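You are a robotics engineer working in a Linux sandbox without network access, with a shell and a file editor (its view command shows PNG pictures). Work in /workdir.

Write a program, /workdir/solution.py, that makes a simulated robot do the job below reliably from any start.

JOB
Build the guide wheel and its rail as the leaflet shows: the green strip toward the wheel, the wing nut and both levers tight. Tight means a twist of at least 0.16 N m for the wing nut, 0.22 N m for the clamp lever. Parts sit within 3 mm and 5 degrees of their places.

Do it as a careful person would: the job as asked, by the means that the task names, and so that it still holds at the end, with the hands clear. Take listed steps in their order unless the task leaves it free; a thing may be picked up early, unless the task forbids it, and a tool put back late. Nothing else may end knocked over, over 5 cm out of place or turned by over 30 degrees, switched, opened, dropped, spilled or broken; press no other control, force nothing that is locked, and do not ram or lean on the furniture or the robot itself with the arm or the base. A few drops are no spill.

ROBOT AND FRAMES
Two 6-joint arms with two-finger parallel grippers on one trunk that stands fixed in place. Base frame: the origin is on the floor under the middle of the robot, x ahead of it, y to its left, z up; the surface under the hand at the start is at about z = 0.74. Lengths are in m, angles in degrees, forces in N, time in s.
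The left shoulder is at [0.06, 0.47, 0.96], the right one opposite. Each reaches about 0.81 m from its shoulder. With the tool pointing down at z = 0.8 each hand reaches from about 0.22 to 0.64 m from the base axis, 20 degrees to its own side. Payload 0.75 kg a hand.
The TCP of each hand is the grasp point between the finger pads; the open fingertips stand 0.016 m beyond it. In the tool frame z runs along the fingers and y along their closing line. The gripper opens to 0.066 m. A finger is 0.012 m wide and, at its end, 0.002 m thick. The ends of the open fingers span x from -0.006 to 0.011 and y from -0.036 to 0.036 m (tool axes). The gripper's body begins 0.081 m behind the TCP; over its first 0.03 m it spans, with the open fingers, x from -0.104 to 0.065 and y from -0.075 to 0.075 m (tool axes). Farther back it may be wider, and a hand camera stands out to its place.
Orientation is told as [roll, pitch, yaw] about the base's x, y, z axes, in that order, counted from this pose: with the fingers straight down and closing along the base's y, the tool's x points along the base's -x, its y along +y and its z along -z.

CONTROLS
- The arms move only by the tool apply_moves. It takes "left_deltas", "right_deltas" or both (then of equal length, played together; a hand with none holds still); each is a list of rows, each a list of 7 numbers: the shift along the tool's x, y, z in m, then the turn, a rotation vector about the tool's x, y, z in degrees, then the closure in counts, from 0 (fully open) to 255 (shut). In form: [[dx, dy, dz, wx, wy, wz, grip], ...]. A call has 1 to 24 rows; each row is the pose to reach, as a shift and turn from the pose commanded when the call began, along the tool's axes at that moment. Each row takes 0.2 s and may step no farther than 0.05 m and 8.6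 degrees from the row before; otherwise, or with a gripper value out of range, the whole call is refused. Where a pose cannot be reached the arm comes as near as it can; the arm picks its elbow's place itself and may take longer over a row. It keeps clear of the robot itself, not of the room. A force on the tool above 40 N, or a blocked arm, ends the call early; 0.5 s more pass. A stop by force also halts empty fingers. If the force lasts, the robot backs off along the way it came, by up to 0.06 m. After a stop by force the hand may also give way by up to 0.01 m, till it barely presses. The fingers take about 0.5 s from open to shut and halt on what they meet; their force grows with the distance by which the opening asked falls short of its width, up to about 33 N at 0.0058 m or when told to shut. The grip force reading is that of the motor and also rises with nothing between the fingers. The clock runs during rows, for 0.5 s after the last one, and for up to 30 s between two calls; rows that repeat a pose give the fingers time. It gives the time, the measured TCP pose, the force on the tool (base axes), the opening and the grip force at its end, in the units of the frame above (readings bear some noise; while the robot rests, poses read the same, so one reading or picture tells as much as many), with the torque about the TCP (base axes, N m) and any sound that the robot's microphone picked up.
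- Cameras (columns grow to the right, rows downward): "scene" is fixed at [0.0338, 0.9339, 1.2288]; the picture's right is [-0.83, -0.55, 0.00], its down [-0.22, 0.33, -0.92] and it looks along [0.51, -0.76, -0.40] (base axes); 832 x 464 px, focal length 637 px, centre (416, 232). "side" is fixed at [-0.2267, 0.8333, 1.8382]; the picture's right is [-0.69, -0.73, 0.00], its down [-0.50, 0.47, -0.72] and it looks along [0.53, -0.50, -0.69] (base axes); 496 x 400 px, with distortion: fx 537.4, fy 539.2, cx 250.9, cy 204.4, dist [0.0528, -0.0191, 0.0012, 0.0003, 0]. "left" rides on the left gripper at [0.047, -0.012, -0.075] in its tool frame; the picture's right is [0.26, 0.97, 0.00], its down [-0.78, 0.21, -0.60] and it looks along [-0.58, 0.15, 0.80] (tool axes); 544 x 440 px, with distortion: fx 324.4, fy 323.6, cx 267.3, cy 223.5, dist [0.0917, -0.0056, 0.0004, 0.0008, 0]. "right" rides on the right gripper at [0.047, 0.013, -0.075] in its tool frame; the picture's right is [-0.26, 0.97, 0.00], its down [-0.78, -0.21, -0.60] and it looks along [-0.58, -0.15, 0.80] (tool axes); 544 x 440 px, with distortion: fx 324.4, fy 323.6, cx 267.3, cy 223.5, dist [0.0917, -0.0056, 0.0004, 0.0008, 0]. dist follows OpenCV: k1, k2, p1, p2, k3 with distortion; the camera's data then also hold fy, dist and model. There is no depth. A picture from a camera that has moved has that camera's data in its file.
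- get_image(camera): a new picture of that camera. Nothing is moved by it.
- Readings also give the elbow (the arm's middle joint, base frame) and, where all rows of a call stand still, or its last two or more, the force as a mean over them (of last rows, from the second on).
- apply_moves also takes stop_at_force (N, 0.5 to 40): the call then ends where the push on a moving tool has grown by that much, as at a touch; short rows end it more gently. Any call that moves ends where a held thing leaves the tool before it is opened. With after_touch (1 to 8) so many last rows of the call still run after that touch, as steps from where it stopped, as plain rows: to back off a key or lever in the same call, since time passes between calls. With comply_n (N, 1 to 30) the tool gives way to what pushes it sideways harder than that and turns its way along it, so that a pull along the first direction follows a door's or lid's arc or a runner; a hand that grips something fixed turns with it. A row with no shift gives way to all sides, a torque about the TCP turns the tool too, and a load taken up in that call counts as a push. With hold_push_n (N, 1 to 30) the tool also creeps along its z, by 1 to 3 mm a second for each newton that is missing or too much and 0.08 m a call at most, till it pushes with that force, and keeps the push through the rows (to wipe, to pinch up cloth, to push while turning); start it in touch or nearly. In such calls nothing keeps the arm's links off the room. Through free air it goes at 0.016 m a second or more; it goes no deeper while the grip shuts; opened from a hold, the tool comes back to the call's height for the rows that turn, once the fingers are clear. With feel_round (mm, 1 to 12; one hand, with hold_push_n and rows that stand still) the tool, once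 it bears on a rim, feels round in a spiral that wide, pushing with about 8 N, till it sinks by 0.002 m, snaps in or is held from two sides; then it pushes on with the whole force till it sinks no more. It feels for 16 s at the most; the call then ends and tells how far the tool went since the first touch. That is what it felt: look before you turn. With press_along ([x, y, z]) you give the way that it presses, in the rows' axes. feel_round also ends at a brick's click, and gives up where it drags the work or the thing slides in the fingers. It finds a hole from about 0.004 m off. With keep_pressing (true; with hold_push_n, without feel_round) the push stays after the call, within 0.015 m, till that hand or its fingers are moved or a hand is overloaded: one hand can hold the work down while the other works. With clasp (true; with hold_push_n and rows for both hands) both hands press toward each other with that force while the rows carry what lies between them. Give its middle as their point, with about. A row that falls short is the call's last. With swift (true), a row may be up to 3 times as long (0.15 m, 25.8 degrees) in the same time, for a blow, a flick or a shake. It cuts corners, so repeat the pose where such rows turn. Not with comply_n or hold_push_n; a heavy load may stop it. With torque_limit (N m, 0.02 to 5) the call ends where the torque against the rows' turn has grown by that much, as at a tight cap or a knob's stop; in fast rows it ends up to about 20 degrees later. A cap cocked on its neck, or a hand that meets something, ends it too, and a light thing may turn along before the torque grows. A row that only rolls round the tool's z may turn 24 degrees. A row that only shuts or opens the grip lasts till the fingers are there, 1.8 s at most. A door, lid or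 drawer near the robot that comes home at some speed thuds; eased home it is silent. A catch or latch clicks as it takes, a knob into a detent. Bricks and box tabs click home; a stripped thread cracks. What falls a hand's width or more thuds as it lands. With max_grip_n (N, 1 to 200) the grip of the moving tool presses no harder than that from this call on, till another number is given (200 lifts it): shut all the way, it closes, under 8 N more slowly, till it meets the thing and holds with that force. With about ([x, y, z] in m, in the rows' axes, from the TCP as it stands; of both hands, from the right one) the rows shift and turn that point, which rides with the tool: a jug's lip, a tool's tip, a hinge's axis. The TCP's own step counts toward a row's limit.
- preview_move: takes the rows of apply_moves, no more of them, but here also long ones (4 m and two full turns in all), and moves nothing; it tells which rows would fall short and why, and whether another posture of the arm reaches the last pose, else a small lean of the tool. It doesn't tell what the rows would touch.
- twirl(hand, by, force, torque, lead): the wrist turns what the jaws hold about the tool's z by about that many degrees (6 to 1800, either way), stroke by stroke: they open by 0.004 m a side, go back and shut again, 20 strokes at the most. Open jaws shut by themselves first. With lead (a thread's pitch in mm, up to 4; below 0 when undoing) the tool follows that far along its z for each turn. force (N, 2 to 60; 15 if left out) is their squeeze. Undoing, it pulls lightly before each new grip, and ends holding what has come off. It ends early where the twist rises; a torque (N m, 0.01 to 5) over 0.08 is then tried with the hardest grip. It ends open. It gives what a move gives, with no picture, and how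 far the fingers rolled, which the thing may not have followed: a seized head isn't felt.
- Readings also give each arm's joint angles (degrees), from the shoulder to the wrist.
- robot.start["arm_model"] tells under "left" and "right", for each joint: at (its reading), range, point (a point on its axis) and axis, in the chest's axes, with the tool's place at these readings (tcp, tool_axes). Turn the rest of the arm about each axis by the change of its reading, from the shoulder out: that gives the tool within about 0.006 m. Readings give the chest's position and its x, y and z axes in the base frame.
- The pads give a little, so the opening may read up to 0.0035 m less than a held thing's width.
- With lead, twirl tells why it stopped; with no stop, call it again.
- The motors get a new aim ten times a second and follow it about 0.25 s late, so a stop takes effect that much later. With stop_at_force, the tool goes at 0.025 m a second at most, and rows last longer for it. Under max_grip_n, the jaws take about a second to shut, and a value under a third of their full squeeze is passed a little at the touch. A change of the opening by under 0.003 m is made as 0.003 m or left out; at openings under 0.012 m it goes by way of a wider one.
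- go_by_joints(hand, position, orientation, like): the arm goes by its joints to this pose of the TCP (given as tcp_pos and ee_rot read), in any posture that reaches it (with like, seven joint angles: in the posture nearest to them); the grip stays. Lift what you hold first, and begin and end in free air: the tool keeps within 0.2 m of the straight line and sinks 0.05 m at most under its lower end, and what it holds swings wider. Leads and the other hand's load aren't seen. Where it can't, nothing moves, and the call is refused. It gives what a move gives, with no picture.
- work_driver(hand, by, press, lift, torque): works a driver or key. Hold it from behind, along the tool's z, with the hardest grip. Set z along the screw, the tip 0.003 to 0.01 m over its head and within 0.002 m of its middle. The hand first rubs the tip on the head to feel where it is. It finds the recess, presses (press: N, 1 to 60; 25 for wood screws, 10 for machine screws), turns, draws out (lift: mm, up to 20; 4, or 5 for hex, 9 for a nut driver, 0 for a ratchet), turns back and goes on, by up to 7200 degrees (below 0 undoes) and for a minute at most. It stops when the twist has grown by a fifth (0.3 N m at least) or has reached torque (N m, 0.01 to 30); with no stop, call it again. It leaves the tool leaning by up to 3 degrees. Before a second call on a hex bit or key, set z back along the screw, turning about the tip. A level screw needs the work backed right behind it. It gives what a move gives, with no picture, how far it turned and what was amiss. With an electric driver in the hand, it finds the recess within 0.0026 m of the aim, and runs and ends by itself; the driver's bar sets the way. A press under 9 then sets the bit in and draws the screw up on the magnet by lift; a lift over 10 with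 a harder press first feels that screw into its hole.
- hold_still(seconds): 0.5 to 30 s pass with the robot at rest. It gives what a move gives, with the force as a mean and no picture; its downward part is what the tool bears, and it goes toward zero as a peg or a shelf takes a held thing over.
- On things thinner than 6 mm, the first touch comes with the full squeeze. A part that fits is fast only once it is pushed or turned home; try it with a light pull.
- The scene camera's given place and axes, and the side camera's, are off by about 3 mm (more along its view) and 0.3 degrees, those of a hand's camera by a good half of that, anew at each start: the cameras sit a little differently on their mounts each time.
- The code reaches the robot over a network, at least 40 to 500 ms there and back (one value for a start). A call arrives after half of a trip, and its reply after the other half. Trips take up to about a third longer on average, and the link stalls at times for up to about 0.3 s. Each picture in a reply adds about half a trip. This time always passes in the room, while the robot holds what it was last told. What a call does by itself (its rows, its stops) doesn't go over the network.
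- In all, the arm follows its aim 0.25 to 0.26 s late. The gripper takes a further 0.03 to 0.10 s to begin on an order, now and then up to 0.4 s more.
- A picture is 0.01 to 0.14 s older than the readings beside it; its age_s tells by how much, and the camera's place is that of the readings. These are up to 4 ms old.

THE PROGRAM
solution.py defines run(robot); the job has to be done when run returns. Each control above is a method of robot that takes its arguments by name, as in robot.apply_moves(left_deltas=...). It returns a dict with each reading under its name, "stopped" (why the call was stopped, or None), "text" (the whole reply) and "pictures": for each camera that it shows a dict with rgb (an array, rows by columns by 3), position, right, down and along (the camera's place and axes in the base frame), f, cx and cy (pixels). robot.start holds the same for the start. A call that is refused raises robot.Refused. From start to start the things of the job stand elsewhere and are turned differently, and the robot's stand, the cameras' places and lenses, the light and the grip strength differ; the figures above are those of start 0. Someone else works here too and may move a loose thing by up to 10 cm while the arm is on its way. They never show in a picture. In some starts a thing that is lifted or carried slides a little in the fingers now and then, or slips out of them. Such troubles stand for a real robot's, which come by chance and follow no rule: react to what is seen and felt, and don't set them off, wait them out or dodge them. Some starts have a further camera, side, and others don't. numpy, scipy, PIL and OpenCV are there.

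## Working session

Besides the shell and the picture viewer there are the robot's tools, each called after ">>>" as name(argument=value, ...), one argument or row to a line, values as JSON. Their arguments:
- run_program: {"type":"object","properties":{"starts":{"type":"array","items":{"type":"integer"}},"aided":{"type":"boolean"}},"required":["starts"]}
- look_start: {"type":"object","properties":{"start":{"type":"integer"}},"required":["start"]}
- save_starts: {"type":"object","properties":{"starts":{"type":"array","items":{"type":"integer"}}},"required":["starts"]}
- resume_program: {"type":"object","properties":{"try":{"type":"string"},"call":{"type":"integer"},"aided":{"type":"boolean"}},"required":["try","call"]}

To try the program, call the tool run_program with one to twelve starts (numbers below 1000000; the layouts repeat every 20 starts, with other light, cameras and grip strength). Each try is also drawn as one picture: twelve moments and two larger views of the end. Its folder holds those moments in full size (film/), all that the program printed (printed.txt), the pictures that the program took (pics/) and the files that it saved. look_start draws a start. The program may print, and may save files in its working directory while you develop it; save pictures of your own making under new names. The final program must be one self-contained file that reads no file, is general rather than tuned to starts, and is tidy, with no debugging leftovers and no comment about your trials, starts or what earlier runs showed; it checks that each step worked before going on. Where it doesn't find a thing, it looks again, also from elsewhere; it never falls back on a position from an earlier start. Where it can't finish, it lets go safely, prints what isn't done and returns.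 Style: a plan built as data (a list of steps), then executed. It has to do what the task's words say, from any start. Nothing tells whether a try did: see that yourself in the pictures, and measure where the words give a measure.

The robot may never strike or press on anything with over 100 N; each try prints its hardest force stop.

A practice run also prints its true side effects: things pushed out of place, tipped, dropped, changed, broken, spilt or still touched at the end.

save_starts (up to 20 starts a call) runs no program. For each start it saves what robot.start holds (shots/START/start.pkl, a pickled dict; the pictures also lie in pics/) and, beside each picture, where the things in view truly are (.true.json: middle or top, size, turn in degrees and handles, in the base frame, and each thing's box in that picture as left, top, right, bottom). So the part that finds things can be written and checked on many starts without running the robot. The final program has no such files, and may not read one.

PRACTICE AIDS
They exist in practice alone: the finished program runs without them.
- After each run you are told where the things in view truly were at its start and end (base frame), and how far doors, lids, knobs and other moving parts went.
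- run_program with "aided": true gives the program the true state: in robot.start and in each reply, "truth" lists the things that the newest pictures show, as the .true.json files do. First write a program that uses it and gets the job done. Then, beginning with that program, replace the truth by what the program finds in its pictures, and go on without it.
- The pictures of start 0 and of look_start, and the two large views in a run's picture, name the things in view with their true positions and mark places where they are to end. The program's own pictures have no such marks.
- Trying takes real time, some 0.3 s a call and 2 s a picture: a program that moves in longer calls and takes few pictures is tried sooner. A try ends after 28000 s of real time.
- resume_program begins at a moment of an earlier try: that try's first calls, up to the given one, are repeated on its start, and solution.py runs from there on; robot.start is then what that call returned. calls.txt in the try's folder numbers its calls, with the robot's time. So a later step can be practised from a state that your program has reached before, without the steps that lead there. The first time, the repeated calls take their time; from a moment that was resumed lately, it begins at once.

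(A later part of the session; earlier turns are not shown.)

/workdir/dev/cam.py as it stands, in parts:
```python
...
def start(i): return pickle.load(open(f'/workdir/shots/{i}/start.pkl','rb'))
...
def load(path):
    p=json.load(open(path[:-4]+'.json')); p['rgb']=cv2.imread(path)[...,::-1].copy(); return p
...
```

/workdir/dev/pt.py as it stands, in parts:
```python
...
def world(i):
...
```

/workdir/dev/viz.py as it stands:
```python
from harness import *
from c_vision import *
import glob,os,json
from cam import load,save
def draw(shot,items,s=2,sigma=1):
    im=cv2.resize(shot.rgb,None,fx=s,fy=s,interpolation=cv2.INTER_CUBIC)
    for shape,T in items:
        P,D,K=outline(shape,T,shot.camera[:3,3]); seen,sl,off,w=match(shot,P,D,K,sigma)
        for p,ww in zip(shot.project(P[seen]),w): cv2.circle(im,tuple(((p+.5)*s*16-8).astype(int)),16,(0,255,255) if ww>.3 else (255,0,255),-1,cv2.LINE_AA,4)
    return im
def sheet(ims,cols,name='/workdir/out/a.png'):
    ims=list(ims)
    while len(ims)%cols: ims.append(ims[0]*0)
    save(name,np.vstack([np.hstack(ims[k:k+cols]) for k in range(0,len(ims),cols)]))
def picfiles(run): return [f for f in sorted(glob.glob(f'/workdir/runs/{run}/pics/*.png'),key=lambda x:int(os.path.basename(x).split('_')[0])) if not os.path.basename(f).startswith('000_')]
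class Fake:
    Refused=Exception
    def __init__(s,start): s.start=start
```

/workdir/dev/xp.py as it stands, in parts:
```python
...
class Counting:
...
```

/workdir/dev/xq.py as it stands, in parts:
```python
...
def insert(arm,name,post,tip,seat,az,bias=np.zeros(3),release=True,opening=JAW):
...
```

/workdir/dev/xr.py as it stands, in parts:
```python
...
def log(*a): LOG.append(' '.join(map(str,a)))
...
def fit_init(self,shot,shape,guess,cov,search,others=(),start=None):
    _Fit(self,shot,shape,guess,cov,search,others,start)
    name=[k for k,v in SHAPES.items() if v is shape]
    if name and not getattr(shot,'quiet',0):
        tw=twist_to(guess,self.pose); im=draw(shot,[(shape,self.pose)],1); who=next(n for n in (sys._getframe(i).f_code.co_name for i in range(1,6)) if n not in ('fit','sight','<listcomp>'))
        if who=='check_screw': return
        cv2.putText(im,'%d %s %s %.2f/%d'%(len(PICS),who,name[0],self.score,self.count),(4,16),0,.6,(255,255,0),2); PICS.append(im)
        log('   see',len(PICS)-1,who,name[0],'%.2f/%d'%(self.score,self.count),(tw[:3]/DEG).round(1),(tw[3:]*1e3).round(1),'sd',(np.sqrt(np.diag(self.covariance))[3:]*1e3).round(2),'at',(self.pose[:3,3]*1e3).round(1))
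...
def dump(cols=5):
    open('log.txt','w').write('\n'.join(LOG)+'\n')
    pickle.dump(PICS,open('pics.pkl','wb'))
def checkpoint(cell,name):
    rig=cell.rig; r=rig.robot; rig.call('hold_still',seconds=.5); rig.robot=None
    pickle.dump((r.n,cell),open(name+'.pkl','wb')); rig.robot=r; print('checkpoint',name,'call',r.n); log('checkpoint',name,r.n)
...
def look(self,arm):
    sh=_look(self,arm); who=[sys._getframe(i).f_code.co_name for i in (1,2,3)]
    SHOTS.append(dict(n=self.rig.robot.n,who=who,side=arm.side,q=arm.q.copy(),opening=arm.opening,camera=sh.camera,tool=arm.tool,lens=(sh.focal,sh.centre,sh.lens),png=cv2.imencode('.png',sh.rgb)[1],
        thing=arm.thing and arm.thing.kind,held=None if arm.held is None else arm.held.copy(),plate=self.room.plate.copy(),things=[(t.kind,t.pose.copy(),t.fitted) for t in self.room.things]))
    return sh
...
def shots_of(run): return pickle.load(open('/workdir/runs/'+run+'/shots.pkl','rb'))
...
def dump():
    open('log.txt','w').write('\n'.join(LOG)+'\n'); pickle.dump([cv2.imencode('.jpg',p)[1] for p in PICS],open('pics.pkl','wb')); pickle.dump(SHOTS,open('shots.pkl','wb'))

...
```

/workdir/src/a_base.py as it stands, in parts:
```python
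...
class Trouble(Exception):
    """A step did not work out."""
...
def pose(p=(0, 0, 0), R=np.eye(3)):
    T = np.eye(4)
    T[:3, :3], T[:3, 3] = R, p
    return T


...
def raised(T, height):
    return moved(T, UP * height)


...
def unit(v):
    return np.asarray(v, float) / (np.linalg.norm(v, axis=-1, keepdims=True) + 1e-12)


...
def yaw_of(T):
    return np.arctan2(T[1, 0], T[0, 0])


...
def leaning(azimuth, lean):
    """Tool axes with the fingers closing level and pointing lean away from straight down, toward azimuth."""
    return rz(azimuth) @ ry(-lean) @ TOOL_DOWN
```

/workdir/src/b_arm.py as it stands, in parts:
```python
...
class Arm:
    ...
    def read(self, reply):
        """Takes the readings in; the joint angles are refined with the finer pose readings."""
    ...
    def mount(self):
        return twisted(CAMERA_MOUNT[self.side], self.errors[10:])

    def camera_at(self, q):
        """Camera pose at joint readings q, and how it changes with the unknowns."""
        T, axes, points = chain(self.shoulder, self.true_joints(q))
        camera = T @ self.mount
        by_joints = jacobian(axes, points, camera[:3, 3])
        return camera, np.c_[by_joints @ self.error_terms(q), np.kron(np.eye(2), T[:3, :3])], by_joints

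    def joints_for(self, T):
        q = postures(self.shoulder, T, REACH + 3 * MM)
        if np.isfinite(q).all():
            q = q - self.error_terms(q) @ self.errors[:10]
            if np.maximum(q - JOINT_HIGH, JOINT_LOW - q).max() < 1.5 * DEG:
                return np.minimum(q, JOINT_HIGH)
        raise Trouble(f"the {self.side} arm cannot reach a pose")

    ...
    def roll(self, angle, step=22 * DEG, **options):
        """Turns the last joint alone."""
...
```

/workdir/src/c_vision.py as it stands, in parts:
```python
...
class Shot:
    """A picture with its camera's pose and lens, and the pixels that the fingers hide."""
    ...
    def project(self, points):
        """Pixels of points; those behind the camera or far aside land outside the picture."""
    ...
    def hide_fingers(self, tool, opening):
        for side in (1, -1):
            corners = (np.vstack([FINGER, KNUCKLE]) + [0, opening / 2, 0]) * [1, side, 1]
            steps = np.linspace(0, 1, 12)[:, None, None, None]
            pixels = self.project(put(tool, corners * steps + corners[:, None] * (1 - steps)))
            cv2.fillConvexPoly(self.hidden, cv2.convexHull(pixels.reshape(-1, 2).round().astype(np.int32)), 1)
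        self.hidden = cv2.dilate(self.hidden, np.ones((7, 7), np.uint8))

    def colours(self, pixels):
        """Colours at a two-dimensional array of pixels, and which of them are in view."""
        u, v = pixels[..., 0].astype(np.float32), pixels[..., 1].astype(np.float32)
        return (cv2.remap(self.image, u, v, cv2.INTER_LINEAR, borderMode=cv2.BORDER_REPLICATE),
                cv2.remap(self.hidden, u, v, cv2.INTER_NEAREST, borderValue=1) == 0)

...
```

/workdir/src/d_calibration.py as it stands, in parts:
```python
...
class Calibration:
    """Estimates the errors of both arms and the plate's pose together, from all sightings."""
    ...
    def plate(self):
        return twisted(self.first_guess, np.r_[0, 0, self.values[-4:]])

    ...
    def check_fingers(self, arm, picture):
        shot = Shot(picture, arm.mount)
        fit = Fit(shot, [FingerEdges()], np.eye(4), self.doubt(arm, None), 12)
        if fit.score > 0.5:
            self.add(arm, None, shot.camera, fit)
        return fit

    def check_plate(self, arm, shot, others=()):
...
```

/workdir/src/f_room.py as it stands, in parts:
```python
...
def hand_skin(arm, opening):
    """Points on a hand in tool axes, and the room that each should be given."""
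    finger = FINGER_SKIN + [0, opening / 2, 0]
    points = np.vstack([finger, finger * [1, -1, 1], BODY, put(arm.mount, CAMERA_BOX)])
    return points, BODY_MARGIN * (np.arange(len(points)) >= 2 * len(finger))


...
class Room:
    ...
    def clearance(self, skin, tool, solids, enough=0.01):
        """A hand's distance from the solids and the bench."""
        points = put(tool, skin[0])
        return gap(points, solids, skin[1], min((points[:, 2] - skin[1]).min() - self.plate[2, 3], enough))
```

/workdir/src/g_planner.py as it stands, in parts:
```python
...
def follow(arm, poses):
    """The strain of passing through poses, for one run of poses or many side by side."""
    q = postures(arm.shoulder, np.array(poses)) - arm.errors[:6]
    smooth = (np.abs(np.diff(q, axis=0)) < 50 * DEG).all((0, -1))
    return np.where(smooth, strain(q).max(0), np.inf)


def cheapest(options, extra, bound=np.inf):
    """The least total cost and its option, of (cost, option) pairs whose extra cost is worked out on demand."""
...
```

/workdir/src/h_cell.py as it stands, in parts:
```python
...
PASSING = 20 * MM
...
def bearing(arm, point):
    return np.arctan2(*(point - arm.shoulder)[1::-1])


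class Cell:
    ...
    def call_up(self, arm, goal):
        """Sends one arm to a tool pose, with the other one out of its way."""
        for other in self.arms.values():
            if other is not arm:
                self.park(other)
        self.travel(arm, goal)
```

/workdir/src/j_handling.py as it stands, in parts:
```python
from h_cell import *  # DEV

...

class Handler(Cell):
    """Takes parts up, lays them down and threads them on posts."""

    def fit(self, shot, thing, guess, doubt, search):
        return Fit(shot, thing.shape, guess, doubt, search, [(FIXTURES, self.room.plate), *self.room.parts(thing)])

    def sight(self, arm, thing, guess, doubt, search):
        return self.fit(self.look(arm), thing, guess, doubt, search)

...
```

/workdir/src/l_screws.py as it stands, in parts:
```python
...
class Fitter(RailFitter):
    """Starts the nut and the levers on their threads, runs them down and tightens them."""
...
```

View /workdir/start0/pics/000_scene.png

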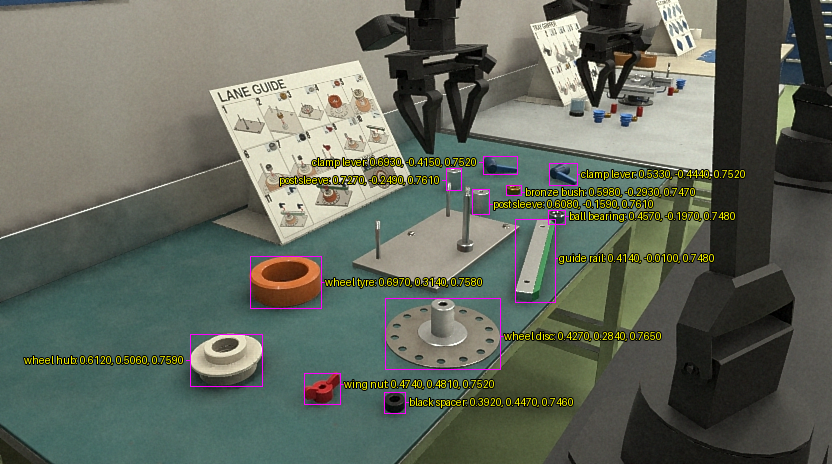

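```bash
cd /workdir; cat dev/xq.py dev/pt.py dev/harness.py; python3 -c "
import json;d=json.load(open('shots/0/pics/000_scene.true.json'));
for t in d['things']: print(t)"; ls runs/034_start0
```

```text
from xp import *
from e_parts import *
from viz import draw,sheet,save
G0=np.array([0,0,6*MM])
def rep(arm,tag,goal=None):
    r=arm.rig.robot.last; h=arm.side; T=arm.tool
    print('%-10s'%tag,'n%d t%.0f'%(arm.rig.robot.n,r['clock']),'tcp',(T[:3,3]*1e3).round(1),'' if goal is None else 'err %s %s'%((twist_to(goal,T)[3:]*1e3).round(1),(twist_to(goal,T)[:3]/DEG).round(1)),'F',r[h+'_force'],'T',r[h+'_torque'],'w',r[h+'_grip_width'],r[h+'_finger_force'],r['stopped'] or '',r.get('sound',''),r.get('sounds',''))
def tguess(cal,t):
    plate=cal.plate; a=yaw_of(plate); g=np.round((rz(-a)@plate[:3,3]-[.03,.04,0])/.05)*.05+[.03,.04,0]; c=put(plate,np.array(t['centre'])-g); c[2]=plate[2,3]
    T=pose(c,rz(t['yaw']*DEG+a))
    if t['name'].endswith('lever'): T=T@pose([-.023,.0215,0])@LYING
    if t['name'].endswith('rail'): T=T@pose(R=rz(np.pi))
    return T
PICS=[]
def see(arm,name,T,cov,search,others=()):
    sh=snap(arm); f=Fit(sh,SHAPES[name],T,cov,search,others); PICS.append(draw(sh,[(SHAPES[name],f.pose)],1)); tw=twist_to(T,f.pose)
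    print('   see',name,'%.2f/%d'%(f.score,f.count),(tw[:3]/DEG).round(1),(tw[3:]*1e3).round(1),'sd',(np.sqrt(np.diag(f.covariance))[3:]*1e3).round(2)); return f
def dump(cols=4):
    if PICS: sheet(PICS,cols,'sheet.png')
def back(T,d): return T@pose([0,0,-d])
def travel(arm,T,z=.95):
    now=arm.tool_at(arm.aim)
    if now[2,3]<z-.01:
        U=raised(now,z-now[2,3])
        arm.slide(U,40*MM)
    U=raised(T,max(0,z-T[2,3])); goto(arm,U)
    if U[2,3]>T[2,3]+1e-6: arm.slide(T,30*MM)
def pick(arm,name,T,R,point,opening=JAW,G=G0,sym=True):
    grasp=lambda T:pose(put(T,point)-R@G,R) if not sym else pose(T[:3,3]+point-R@G,R)
    travel(arm,back(grasp(T),.07))
    T=see(arm,name,T,spread([.3,.3,5] if name!='lever' else 3,[4,4,1.5]),10).pose
    if opening<JAW: arm.jaws(opening)
    g=grasp(T); arm.slide(raised(g,.012),15*MM); arm.settle(g); arm.slide(g,4*MM); rep(arm,'at grasp',g)
    arm.jaws(0); rep(arm,'shut',g); held=inv(arm.tool)@T
    c=put(inv(arm.tool),put(g,G)); held[1,3]-=c[1]
    arm.slide(raised(g,.05),10*MM); rep(arm,'lifted',raised(g,.05))
    arm.held=held; recheck(arm,name)
def recheck(arm,name):
    arm.rig.call('hold_still',seconds=.5)
    B=np.kron(np.eye(2),arm.tool[:3,:3]); f=see(arm,name,arm.tool@arm.held,B@spread([1,2,1],[1.5,.7,1.5])@B.T,6); arm.held=inv(arm.tool)@f.pose
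    print('   held',(arm.held[:3,3]*1e3).round(1),'tilt',(f.pose[:2,2]/DEG).round(1))
def placed(arm,target,az):
    "tool pose that holds the part upright at target with the tool pointing toward az"
    H=inv(arm.held); d=H[:2,1]; return pose(target,rz(az+np.pi/2-np.arctan2(d[1],d[0])))@H
def insert(arm,name,post,tip,seat,az,bias=np.zeros(3),release=True,opening=JAW):
    g=lambda z:placed(arm,post+UP*z+bias,az)
    travel(arm,g(tip+.03),.97); recheck(arm,name); pt=arm.held[:3,3]
    arm.slide(g(tip+.008),8*MM); arm.settle(g(tip),point=pt); rep(arm,'above',g(tip))
    z=tip+.008
    for z2 in [z for z in (tip-.006,tip-.016,tip-.028,tip-.05,tip-.08) if z>seat+.004]+[seat-.003]:
        arm.slide(g(z2),4*MM); rep(arm,'z %.0f'%(z2*1e3),g(z2))
        if arm.tool[2,3]-g(z2)[2,3]>.012: break
    print('   part at',(put(arm.tool,pt)-post)*1e3)
    see(arm,name,arm.tool@arm.held,spread(2,2),6)
    if release:
        arm.load=0; arm.jaws(opening); rep(arm,'open'); arm.slide(back(raised(g(seat),.01),.05),10*MM); rep(arm,'away')
        f=see(arm,name,pose(post+UP*seat,(g(seat)@arm.held)[:3,:3]),spread(1,2),8)
def turn(arm,g,a0,a1,dz=0,step=6,**k):
    n=int(abs(a1-a0)/step)+1
    return arm.play([g(a,z) for a,z in zip(np.linspace(a0,a1,n+1)[1:],np.linspace(0,dz,n+1)[1:])],**k)
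from viz import *
from g_planner import *
from cam import start
from xp import truth
def world(i):
    st=start(i); rig=Rig(Fake(st)); sh=Shot(st['pictures']['scene']); ax=pickle.load(open('/workdir/dev/axles.pkl','rb'))[i]
    ax=np.round((ax-[.03,.04])/.05)*.05+[.03,.04]
    try: L=pickle.load(open(f'/tmp/leaf{i}.pkl','rb'))
    except OSError: L=leaflet_guess(sh,plate_guess(sh)[1])[1]; pickle.dump(L,open(f'/tmp/leaf{i}.pkl','wb'))
    room=Room(pose([*ax,BENCH]),L)
    for k,ts in truth(i).items():
        for t in ts:
            if k=='leaflet': continue
            T=pose([*t['centre'][:2],BENCH],rz(t['yaw']*DEG))
            if k=='lever' and t['centre'][2]>.755: T=T@pose([-.023,.0215,0.001])@LYING@pose(R=rz(9*DEG))
            elif k=='lever': T=T@pose([-.023,.0215,0])@LYING
            if k=='rail': T=T@pose(R=rz(np.pi))
            room.things.append(Thing(k,T))
    return rig,room
PLACES=[Place(k,p,z*MM) for k,p,z in [('bush','axle',24),('disc','axle',38),('tyre','axle',41.3),('hub','axle',57),('bearing','axle',88),('spacer','axle',104),('nut','axle',117),
 ('sleeve','left',10),('sleeve','right',10),('lever','left',68),('lever','right',68)]]
if __name__=='__main__':
  for i in map(int,sys.argv[1:]):
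    rig,room=world(i); o=[]; t0=time.time()
    for p in PLACES:
        if p==PLACES[-2]:
            r=[t for t in room.things if t.kind=='rail'][0]; r.pose=room.plate@pose([.1051,0,.052],rz(90*DEG))
        res=[(Planner(room,rig.arms,t).next_move(p),t) for t in room.things if t.kind==p.kind and not t.fitted]
        (c,m),t=min(res,key=lambda r:r[0][0]); s=p.kind[:3]+' '
        if m and m.goal is not None:
            t.pose=m.goal; s+='%.1f%s>(%.0f,%.0f) '%(c,m.arm.side[0],*put(inv(room.plate),t.middle)[:2]*100); c,m=Planner(room,rig.arms,t).next_move(p)
        o.append(s+('%.1f%s%d'%(c,m.arm.side[0],m.grasp.family[1] if m.goal is None else -1) if m else '--'))
        t.pose=pose(room.over(p.post,p.seat)); t.fitted=True
    print(i,*o,'%.0fs'%(time.time()-t0),sep='|')
import sys,pickle,time
sys.path.insert(0,'/workdir/src'); sys.path.insert(0,'/workdir/dev')
import numpy as np
np.set_printoptions(precision=2,suppress=True,linewidth=200)
{'name': 'bronze bush', 'centre': [0.598, -0.293, 0.747], 'size': [0.032, 0.032, 0.014], 'yaw': 45.0, 'tilt': 0, 'foot_top_z': [0.74, 0.754], 'box': [506, 185, 521, 195]}
{'name': 'wheel disc', 'centre': [0.427, 0.284, 0.765], 'size': [0.16, 0.16, 0.05], 'yaw': -8.0, 'tilt': 0, 'foot_top_z': [0.74, 0.79], 'box': [385, 298, 500, 369]}
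{'name': 'wheel tyre', 'centre': [0.697, 0.314, 0.758], 'size': [0.108, 0.108, 0.036], 'yaw': 126.0, 'tilt': 0, 'foot_top_z': [0.74, 0.776], 'box': [250, 256, 321, 308]}
{'name': 'wheel hub', 'centre': [0.612, 0.506, 0.759], 'size': [0.088, 0.088, 0.038], 'yaw': -145.0, 'tilt': 0, 'foot_top_z': [0.74, 0.778], 'box': [190, 334, 262, 386]}
{'name': 'ball bearing', 'centre': [0.457, -0.197, 0.748], 'size': [0.032, 0.032, 0.016], 'yaw': 131.0, 'tilt': 0, 'foot_top_z': [0.74, 0.756], 'box': [548, 210, 565, 224]}
{'name': 'black spacer', 'centre': [0.392, 0.447, 0.746], 'size': [0.024, 0.024, 0.012], 'yaw': 92.0, 'tilt': 0, 'foot_top_z': [0.74, 0.752], 'box': [384, 392, 405, 413]}
{'name': 'guide rail', 'centre': [0.414, -0.01, 0.748], 'size': [0.3, 0.035, 0.016], 'yaw': -72.0, 'tilt': 0, 'foot_top_z': [0.74, 0.756], 'box': [515, 219, 555, 302]}
{'name': 'post sleeve', 'centre': [0.727, -0.249, 0.761], 'size': [0.033, 0.033, 0.042], 'yaw': 106.0, 'tilt': 0, 'foot_top_z': [0.74, 0.782], 'box': [446, 168, 461, 190]}
{'name': 'post sleeve', 'centre': [0.608, -0.159, 0.761], 'size': [0.033, 0.033, 0.042], 'yaw': -164.0, 'tilt': 0, 'foot_top_z': [0.74, 0.782], 'box': [472, 189, 489, 214]}
{'name': 'wing nut', 'centre': [0.474, 0.481, 0.752], 'size': [0.048, 0.024, 0.025], 'yaw': 76.0, 'tilt': 0, 'foot_top_z': [0.74, 0.765], 'box': [304, 373, 340, 404]}
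{'name': 'clamp lever', 'centre': [0.533, -0.444, 0.752], 'size': [0.078, 0.032, 0.043], 'yaw': 165.0, 'tilt': 95, 'foot_top_z': [0.73, 0.775], 'box': [549, 163, 577, 185]}
{'name': 'clamp lever', 'centre': [0.693, -0.415, 0.752], 'size': [0.078, 0.032, 0.043], 'yaw': -139.0, 'tilt': 95, 'foot_top_z': [0.73, 0.775], 'box': [483, 156, 517, 174]}
calls.txt
film
film.png
free.pkl
log.txt
pics
pics.pkl
printed.txt
shots.pkl
solution.py
tight.pkl
```

```bash
cd /workdir; cat > src/i_survey.py <<'EOF'
from h_cell import *  # DEV


# ---------------------------------------------------------------- finding the parts

SIGHT_LINE = unit([-0.36, 0, 0.93])
HIGH = BENCH + 0.195
# Views of the plate: distance, and the hand's lean, turn and roll.
PLATE_VIEWS = [(0.38, 10, 0, 0), (0.34, 25, 55, 0), (0.34, 25, -55, 0), (0.33, 30, 0, 70), (0.33, 30, 0, -70),
               (0.34, 40, 0, 0), (0.3, 35, 30, -30), (0.3, 35, -30, 30)]
PATCHES = [(-0.1, 0.14), (0.07, 0.18), (0.24, 0.14), (0.24, 0.44), (0.07, 0.44), (-0.1, 0.44)]


class Surveyor(Cell):
    """Calibrates the arms on the plate, and finds the parts on the bench."""

    def view(self, arm, target, distance, lean, turn=0, roll=0, lowest=HIGH):
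        """A picture of a point, with the hand leaning more than asked where its reach or the room call for that."""
        skin, solids, options = hand_skin(arm, JAW), self.room.solids(), []
        for more in range(0, 61, 5):
            R = leaning(bearing(arm, target) + turn * DEG, (lean + more) * DEG) @ rz(roll * DEG)
            T = pose(target - R @ (arm.mount[:3, 3] * [1, 0, 1] + distance * SIGHT_LINE), R)
            T = raised(T, max(lowest - T[2, 3], 0))
            options.append((follow(arm, [T]) + more / 3, T))
        T = cheapest(options, lambda T: 0 if self.room.clearance(skin, T, solids, PASSING) >= PASSING else np.inf)[1]
        if T is None:
            raise Trouble(f"the {arm.side} arm cannot take a view")
        self.call_up(arm, T)
        return self.look(arm)

    def calibrate(self):
        for arm in self.arms.values():
            self.calibration.check_fingers(arm, self.rig.robot.start["pictures"][arm.side])
        for arm, view in itertools.product(self.arms.values(), PLATE_VIEWS):
            try:
                self.calibration.check_plate(arm, self.view(arm, put(self.room.plate, [0.05, 0, 0]), *view))
            except Trouble:
                continue
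            self.room.plate = self.calibration.plate

    def sweep(self):
        return [self.view(arm, put(self.room.plate, [x, y * arm.sign, 0]), 0.36, -15)
                for arm in reversed(self.arms.values()) for x, y in PATCHES]
EOF
sed -i 's/^from h_cell import \*  # DEV/from i_survey import *  # DEV/; s/^class Handler(Cell)/class Handler(Surveyor)/' src/j_handling.py
sed -i "s/'<listcomp>'))/'<listcomp>','<genexpr>','<lambda>'))/" dev/xr.py
cat >> dev/xr.py <<'EOF'
_cp=Calibration.check_plate
def cp(self,arm,shot,others=()):
    f=_cp(self,arm,shot,others); log('   plate',arm.side,'%.2f/%d'%(f.score,f.count),(self.plate[:3,3]*1e3).round(1),'%.2f'%(yaw_of(self.plate)/DEG)); return f
Calibration.check_plate=cp
EOF
cat > solution.py <<'EOF'
import sys; sys.path.insert(0,'/workdir/dev')
from xr import *
def run(robot):
    try:
        cell=Fitter(Counting(robot)); cell.calibrate(); checkpoint(cell,'cal'); cell.sweep()
        print(len(cell.calibration.sightings),cell.room.plate[:3,3]*1e3,yaw_of(cell.room.plate)/DEG)
    except Trouble as e: print(e)
    finally: dump()
EOF
```

```text
(no output)
```

>>> run_program(
  starts=[1,2],
)

```text
start 1: the program ran to its end; ended at 115 s after 109 calls; force stops 0; side effects: none; picture: runs/035_start1/film.png
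truly, at the start (base frame, m): bronze bush middle [0.505, -0.484, 0.747], turned 120.0 degrees; wheel disc middle [0.492, 0.289, 0.765], turned -103.0 degrees; wheel tyre middle [0.765, 0.254, 0.758], turned 116.0 degrees; wheel hub middle [0.553, 0.521, 0.759], turned 110.0 degrees; ball bearing middle [0.412, -0.514, 0.748], turned 119.0 degrees; black spacer middle [0.64, 0.201, 0.746], turned -174.0 degrees; guide rail middle [0.408, -0.152, 0.748], turned 104.0 degrees; post sleeve middle [0.543, -0.222, 0.761], turned 30.0 degrees; post sleeve middle [0.663, -0.497, 0.761], turned -7.0 degrees; wing nut middle [0.36, 0.237, 0.752], turned 108.0 degrees; clamp lever middle [0.723, -0.207, 0.752], turned 92.0 degrees; clamp lever middle [0.681, -0.385, 0.752], turned -28.0 degrees
truly, at the end (base frame, m): bronze bush middle [0.505, -0.484, 0.747], turned 120.0 degrees; wheel disc middle [0.492, 0.289, 0.765], turned -103.0 degrees; wheel tyre middle [0.765, 0.254, 0.758], turned 116.0 degrees; wheel hub middle [0.553, 0.521, 0.759], turned 110.0 degrees; ball bearing middle [0.412, -0.514, 0.748], turned 119.0 degrees; black spacer middle [0.64, 0.201, 0.746], turned -174.0 degrees; guide rail middle [0.408, -0.152, 0.748], turned 104.0 degrees; post sleeve middle [0.543, -0.222, 0.761], turned 30.0 degrees; post sleeve middle [0.663, -0.497, 0.761], turned -7.0 degrees; wing nut middle [0.36, 0.237, 0.752], turned 108.0 degrees; clamp lever middle [0.723, -0.207, 0.752], turned 92.0 degrees; clamp lever middle [0.681, -0.385, 0.752], turned -28.0 degrees
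checkpoint cal call 71
18 [540.45  -8.16 741.09] 0.15262351801736904

start 2: the program ran to its end; ended at 122 s after 107 calls; force stops 0; side effects: none; picture: runs/035_start2/film.png
truly, at the start (base frame, m): bronze bush middle [0.58, -0.268, 0.747], turned -70.0 degrees; wheel disc middle [0.392, 0.325, 0.765], turned -13.0 degrees; wheel tyre middle [0.329, 0.074, 0.758], turned 161.0 degrees; wheel hub middle [0.584, 0.489, 0.759], turned 122.0 degrees; ball bearing middle [0.268, -0.089, 0.748], turned 169.0 degrees; black spacer middle [0.52, 0.264, 0.746], turned -101.0 degrees; guide rail middle [0.433, -0.172, 0.748], turned -3.0 degrees; post sleeve middle [0.318, -0.279, 0.761], turned -62.0 degrees; post sleeve middle [0.353, -0.369, 0.761], turned -85.0 degrees; wing nut middle [0.376, 0.537, 0.752], turned -133.0 degrees; clamp lever middle [0.462, -0.275, 0.752], turned 175.0 degrees; clamp lever middle [0.687, -0.32, 0.752], turned -35.0 degrees
truly, at the end (base frame, m): bronze bush middle [0.58, -0.268, 0.747], turned -70.0 degrees; wheel disc middle [0.392, 0.325, 0.765], turned -13.0 degrees; wheel tyre middle [0.329, 0.074, 0.758], turned 161.0 degrees; wheel hub middle [0.584, 0.489, 0.759], turned 122.0 degrees; ball bearing middle [0.268, -0.089, 0.748], turned 169.0 degrees; black spacer middle [0.52, 0.264, 0.746], turned -101.0 degrees; guide rail middle [0.433, -0.172, 0.748], turned -3.0 degrees; post sleeve middle [0.318, -0.279, 0.761], turned -62.0 degrees; post sleeve middle [0.353, -0.369, 0.761], turned -85.0 degrees; wing nut middle [0.376, 0.537, 0.752], turned -133.0 degrees; clamp lever middle [0.462, -0.275, 0.752], turned 175.0 degrees; clamp lever middle [0.687, -0.32, 0.752], turned -35.0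 degrees
checkpoint cal call 70
18 [425.78  39.97 740.78] 0.4200180037154765
```

```bash
cd /workdir; grep plate runs/035_start1/log.txt; cat > dev/sv.py <<'EOF'
from xr import *
S=shots_of(sys.argv[1])[int(sys.argv[2]):]
sheet([cv2.resize(cv2.imdecode(d['png'],1),None,fx=.8,fy=.8,interpolation=cv2.INTER_AREA) for d in S],4)
EOF
cd dev; python3 sv.py 035_start1 -12
```

```text
   plate left 0.95/136 [534.8  -9.4 742.1] -2.40
   plate left 0.94/153 [538.9  -9.3 744.8] -0.24
   plate left 0.88/122 [539.7  -9.7 741.6] -0.41
   plate left 0.92/140 [539.4  -9.  741.6] -0.20
   plate left 0.92/143 [539.1  -9.  741.5] -0.09
   plate left 0.92/153 [539.1  -9.3 741.5] -0.03
   plate left 0.93/143 [539.   -9.3 741.5] -0.03
   plate left 0.90/120 [539.   -9.3 741.6] -0.03
   plate right 0.95/128 [540.1  -8.1 741.7] 0.11
   plate right 0.80/124 [542.3  -6.1 741.2] 0.36
   plate right 0.79/143 [541.6  -7.3 740.8] 0.31
   plate right 0.88/140 [541.   -7.6 741.1] 0.23
   plate right 0.76/129 [540.6  -8.  741. ] 0.17
   plate right 0.86/156 [540.4  -8.1 741.1] 0.13
   plate right 0.78/112 [540.6  -8.  741. ] 0.16
   plate right 0.89/141 [540.5  -8.2 741.1] 0.15
```

View /workdir/out/a.png

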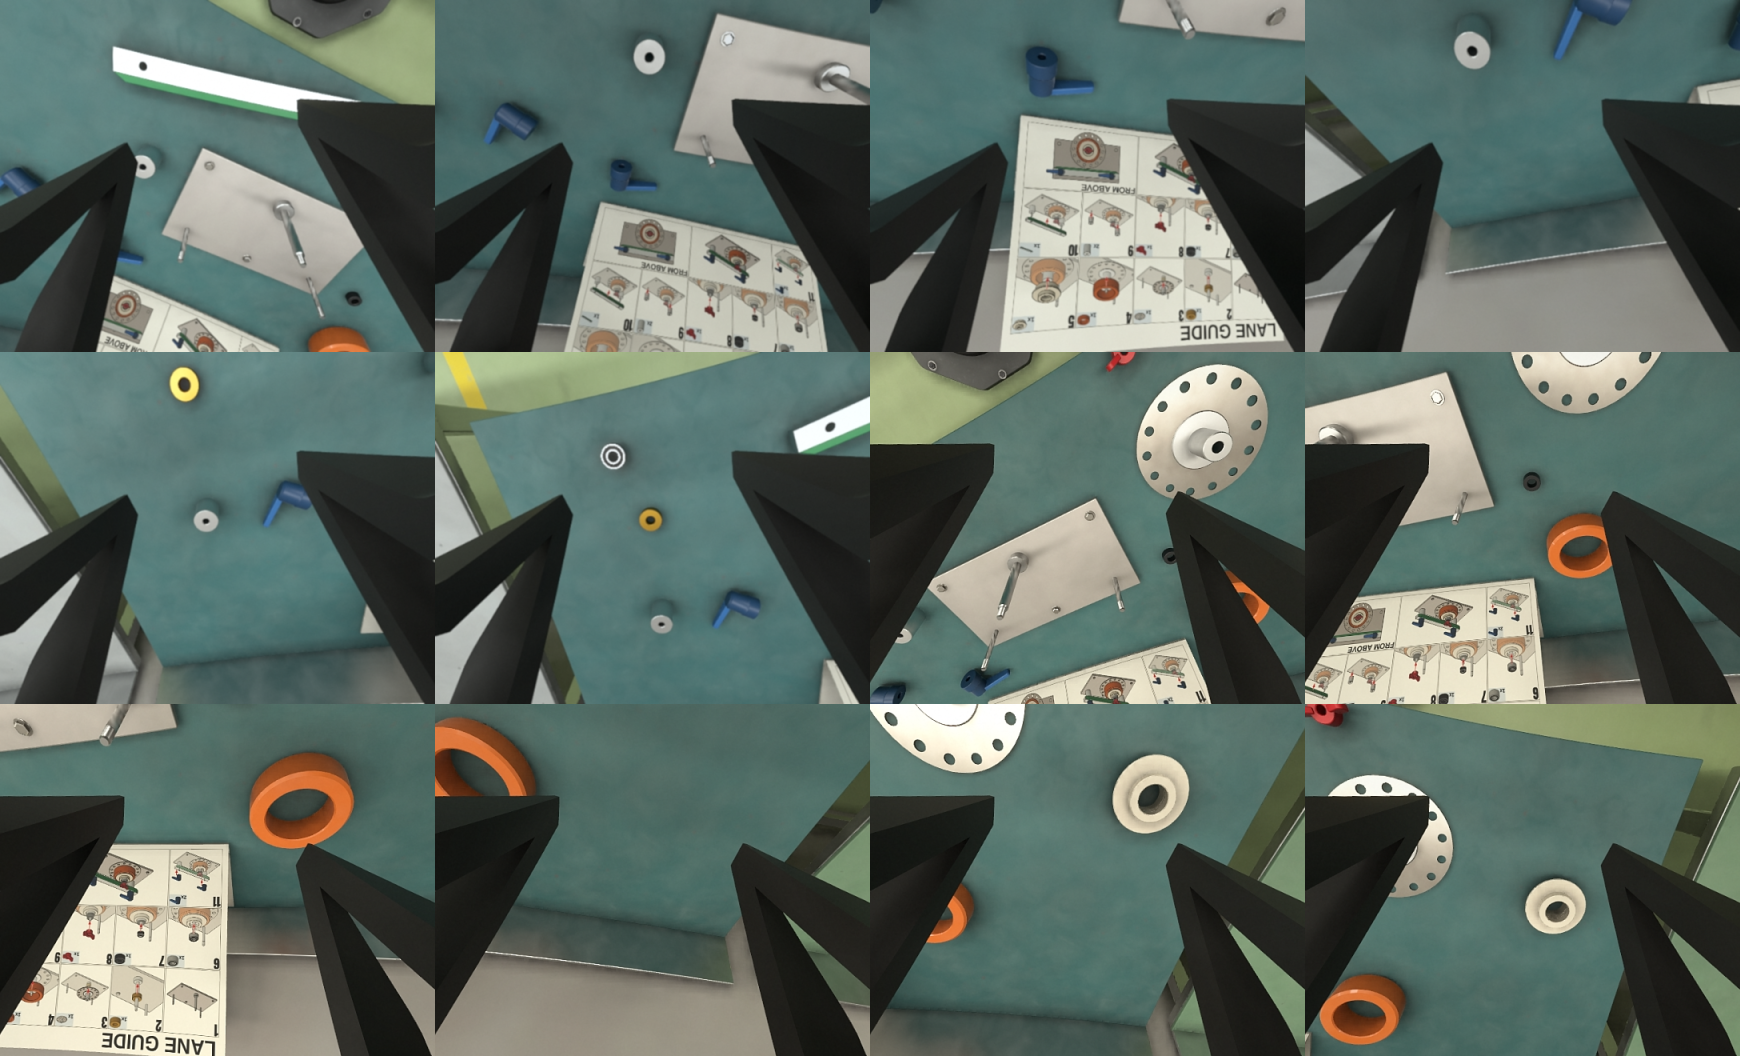

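```bash
cd /workdir/dev; cat > cov.py <<'EOF'
from xr import *
from viz import Fake
from cam import start
import i_survey
def cover(i,patches,lean=-15,dist=.36):
    st=start(i); c=Fitter.__new__(Fitter); c.rig=Rig(Fake(st)); c.arms=c.rig.arms
    import pt; _,c.room=pt.world(i); c.room.things=[]
    def call_up(arm,T): arm.q=arm.joints_for(T)
    def look(arm):
        sh=Shot(st['pictures'][arm.side],arm.camera_at(arm.q)[0]); sh.hide_fingers(arm.tool,JAW); return sh
    c.call_up=call_up; c.look=look
    xs,ys=np.arange(-.18,.33,.01),np.arange(-.6,.6,.01); G=np.stack([*np.meshgrid(xs,ys,indexing='ij'),np.zeros((len(xs),len(ys)))+.02],-1); G=put(c.room.plate,G); n=0
    for arm in c.arms.values():
        for x,y in patches:
            sh=c.view(arm,put(c.room.plate,[x,y*arm.sign,0]),dist,lean)
            seen=sh.colours(sh.project(G))[1]; seen=cv2.erode(seen.astype(np.uint8),np.ones((7,7),np.uint8)); r=unit(sh.camera[:3,3]-G)
            n=n+seen*(r[...,2]>.55)
    return cv2.resize(np.array([[0,0,0],[255,0,0],[255,200,0],[0,200,0],[0,200,0]],np.uint8)[np.minimum(n,4)],None,fx=4,fy=4,interpolation=0)
A=[(x,y) for x in(-.13,.01,.15) for y in(.09,.3,.5)]
B=[(-.14,.08),(-.14,.3),(-.12,.5),(.04,.52),(.04,.28),(.14,.1),(.18,.32),(.18,.5)]
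sheet([cover(i,P,l,d) for P,l,d in((PATCHES,-15,.36),(A,-15,.36),(B,-15,.36),(B,-10,.4)) for i in(1,2,8)],3)
EOF
python3 cov.py
```

```text
(no output)
```

View /workdir/out/a.png

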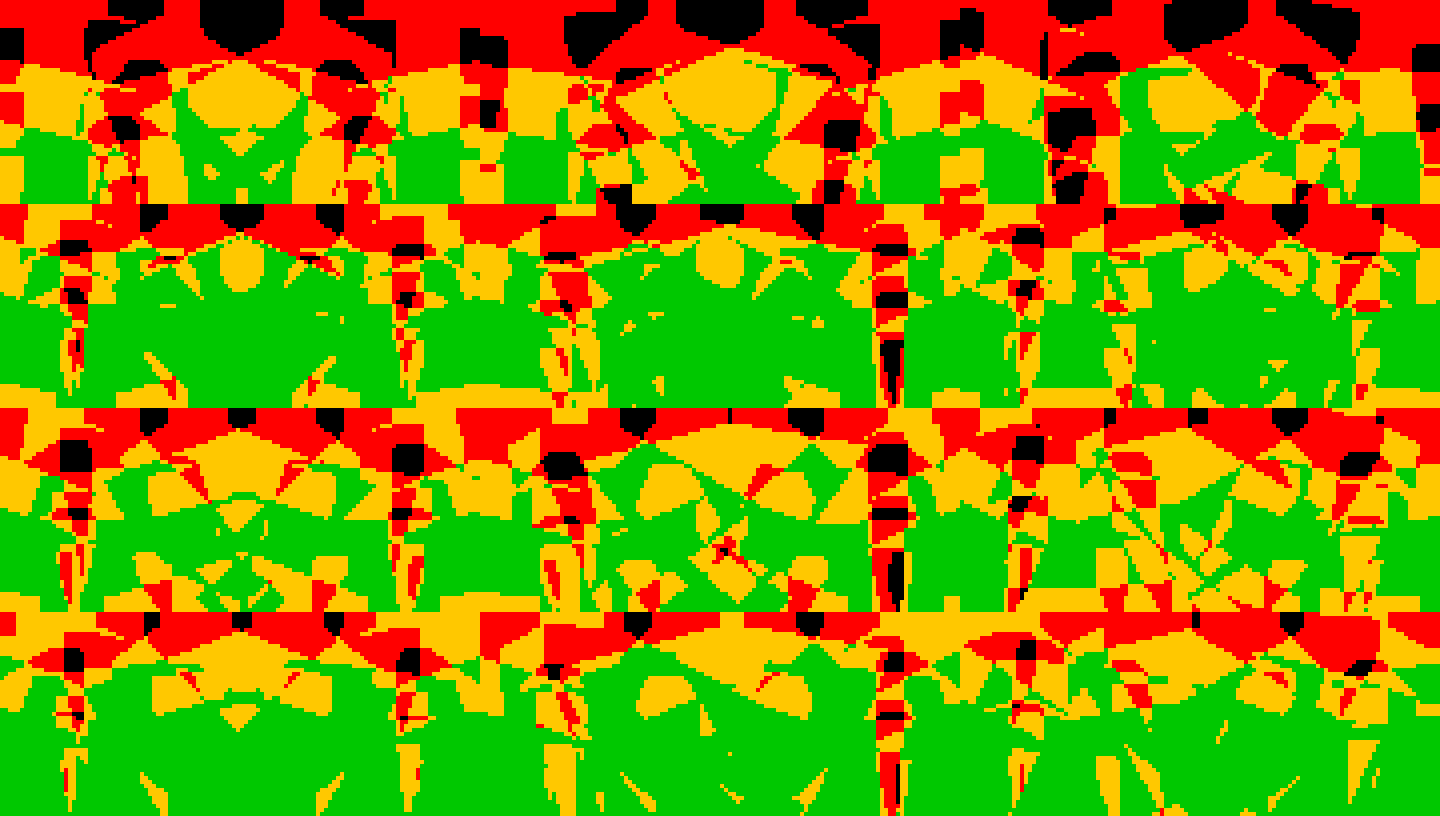

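```bash
cd /workdir/dev; sed -i '/^A=/,$d' cov.py; cat >> cov.py <<'EOF'
A=[(-.2,.06),(-.2,.22),(-.2,.38),(-.2,.52),(-.06,.46),(-.06,.3),(-.06,.13),(.12,.08),(.12,.23),(.12,.38),(.12,.53)]
B=[(-.19,.06),(-.19,.26),(-.19,.46),(-.07,.36),(-.07,.16),(.08,.06),(.08,.26),(.08,.46),(.16,.36)]
sheet([cover(i,P,l,d) for P,l,d in((A,-15,.36),(A,-10,.4),(B,-15,.38),(B,-10,.4)) for i in(1,2,8)],3)
EOF
python3 cov.py
```

```text
(no output)
```

View /workdir/out/a.png

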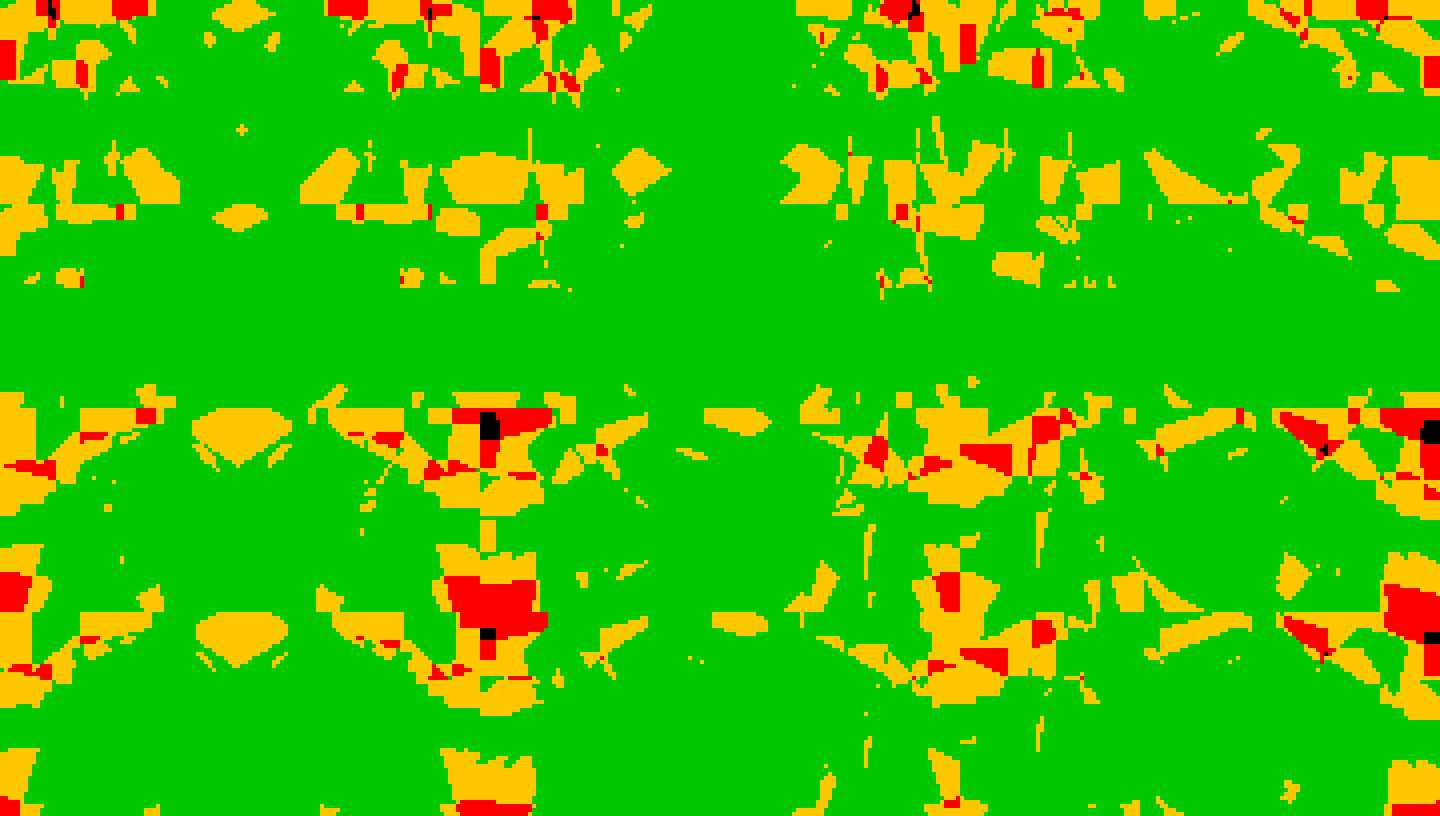

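```bash
cd /workdir; python3 - <<'EOF'
import re
s=open('src/i_survey.py').read()
s=re.sub(r'PATCHES = .*\n','PATCHES = [(-0.2, 0.06), (-0.2, 0.22), (-0.2, 0.38), (-0.2, 0.52), (-0.06, 0.46), (-0.06, 0.3), (-0.06, 0.13),\n           (0.12, 0.08), (0.12, 0.23), (0.12, 0.38), (0.12, 0.53)]\n',s)
s=s.replace('0.36, -15)','0.4, -10)')
open('src/i_survey.py','w').write(s)
EOF
sed -i "s/cell.sweep()/cell.sweep(); checkpoint(cell,'swept')/" solution.py
```

```text
(no output)
```

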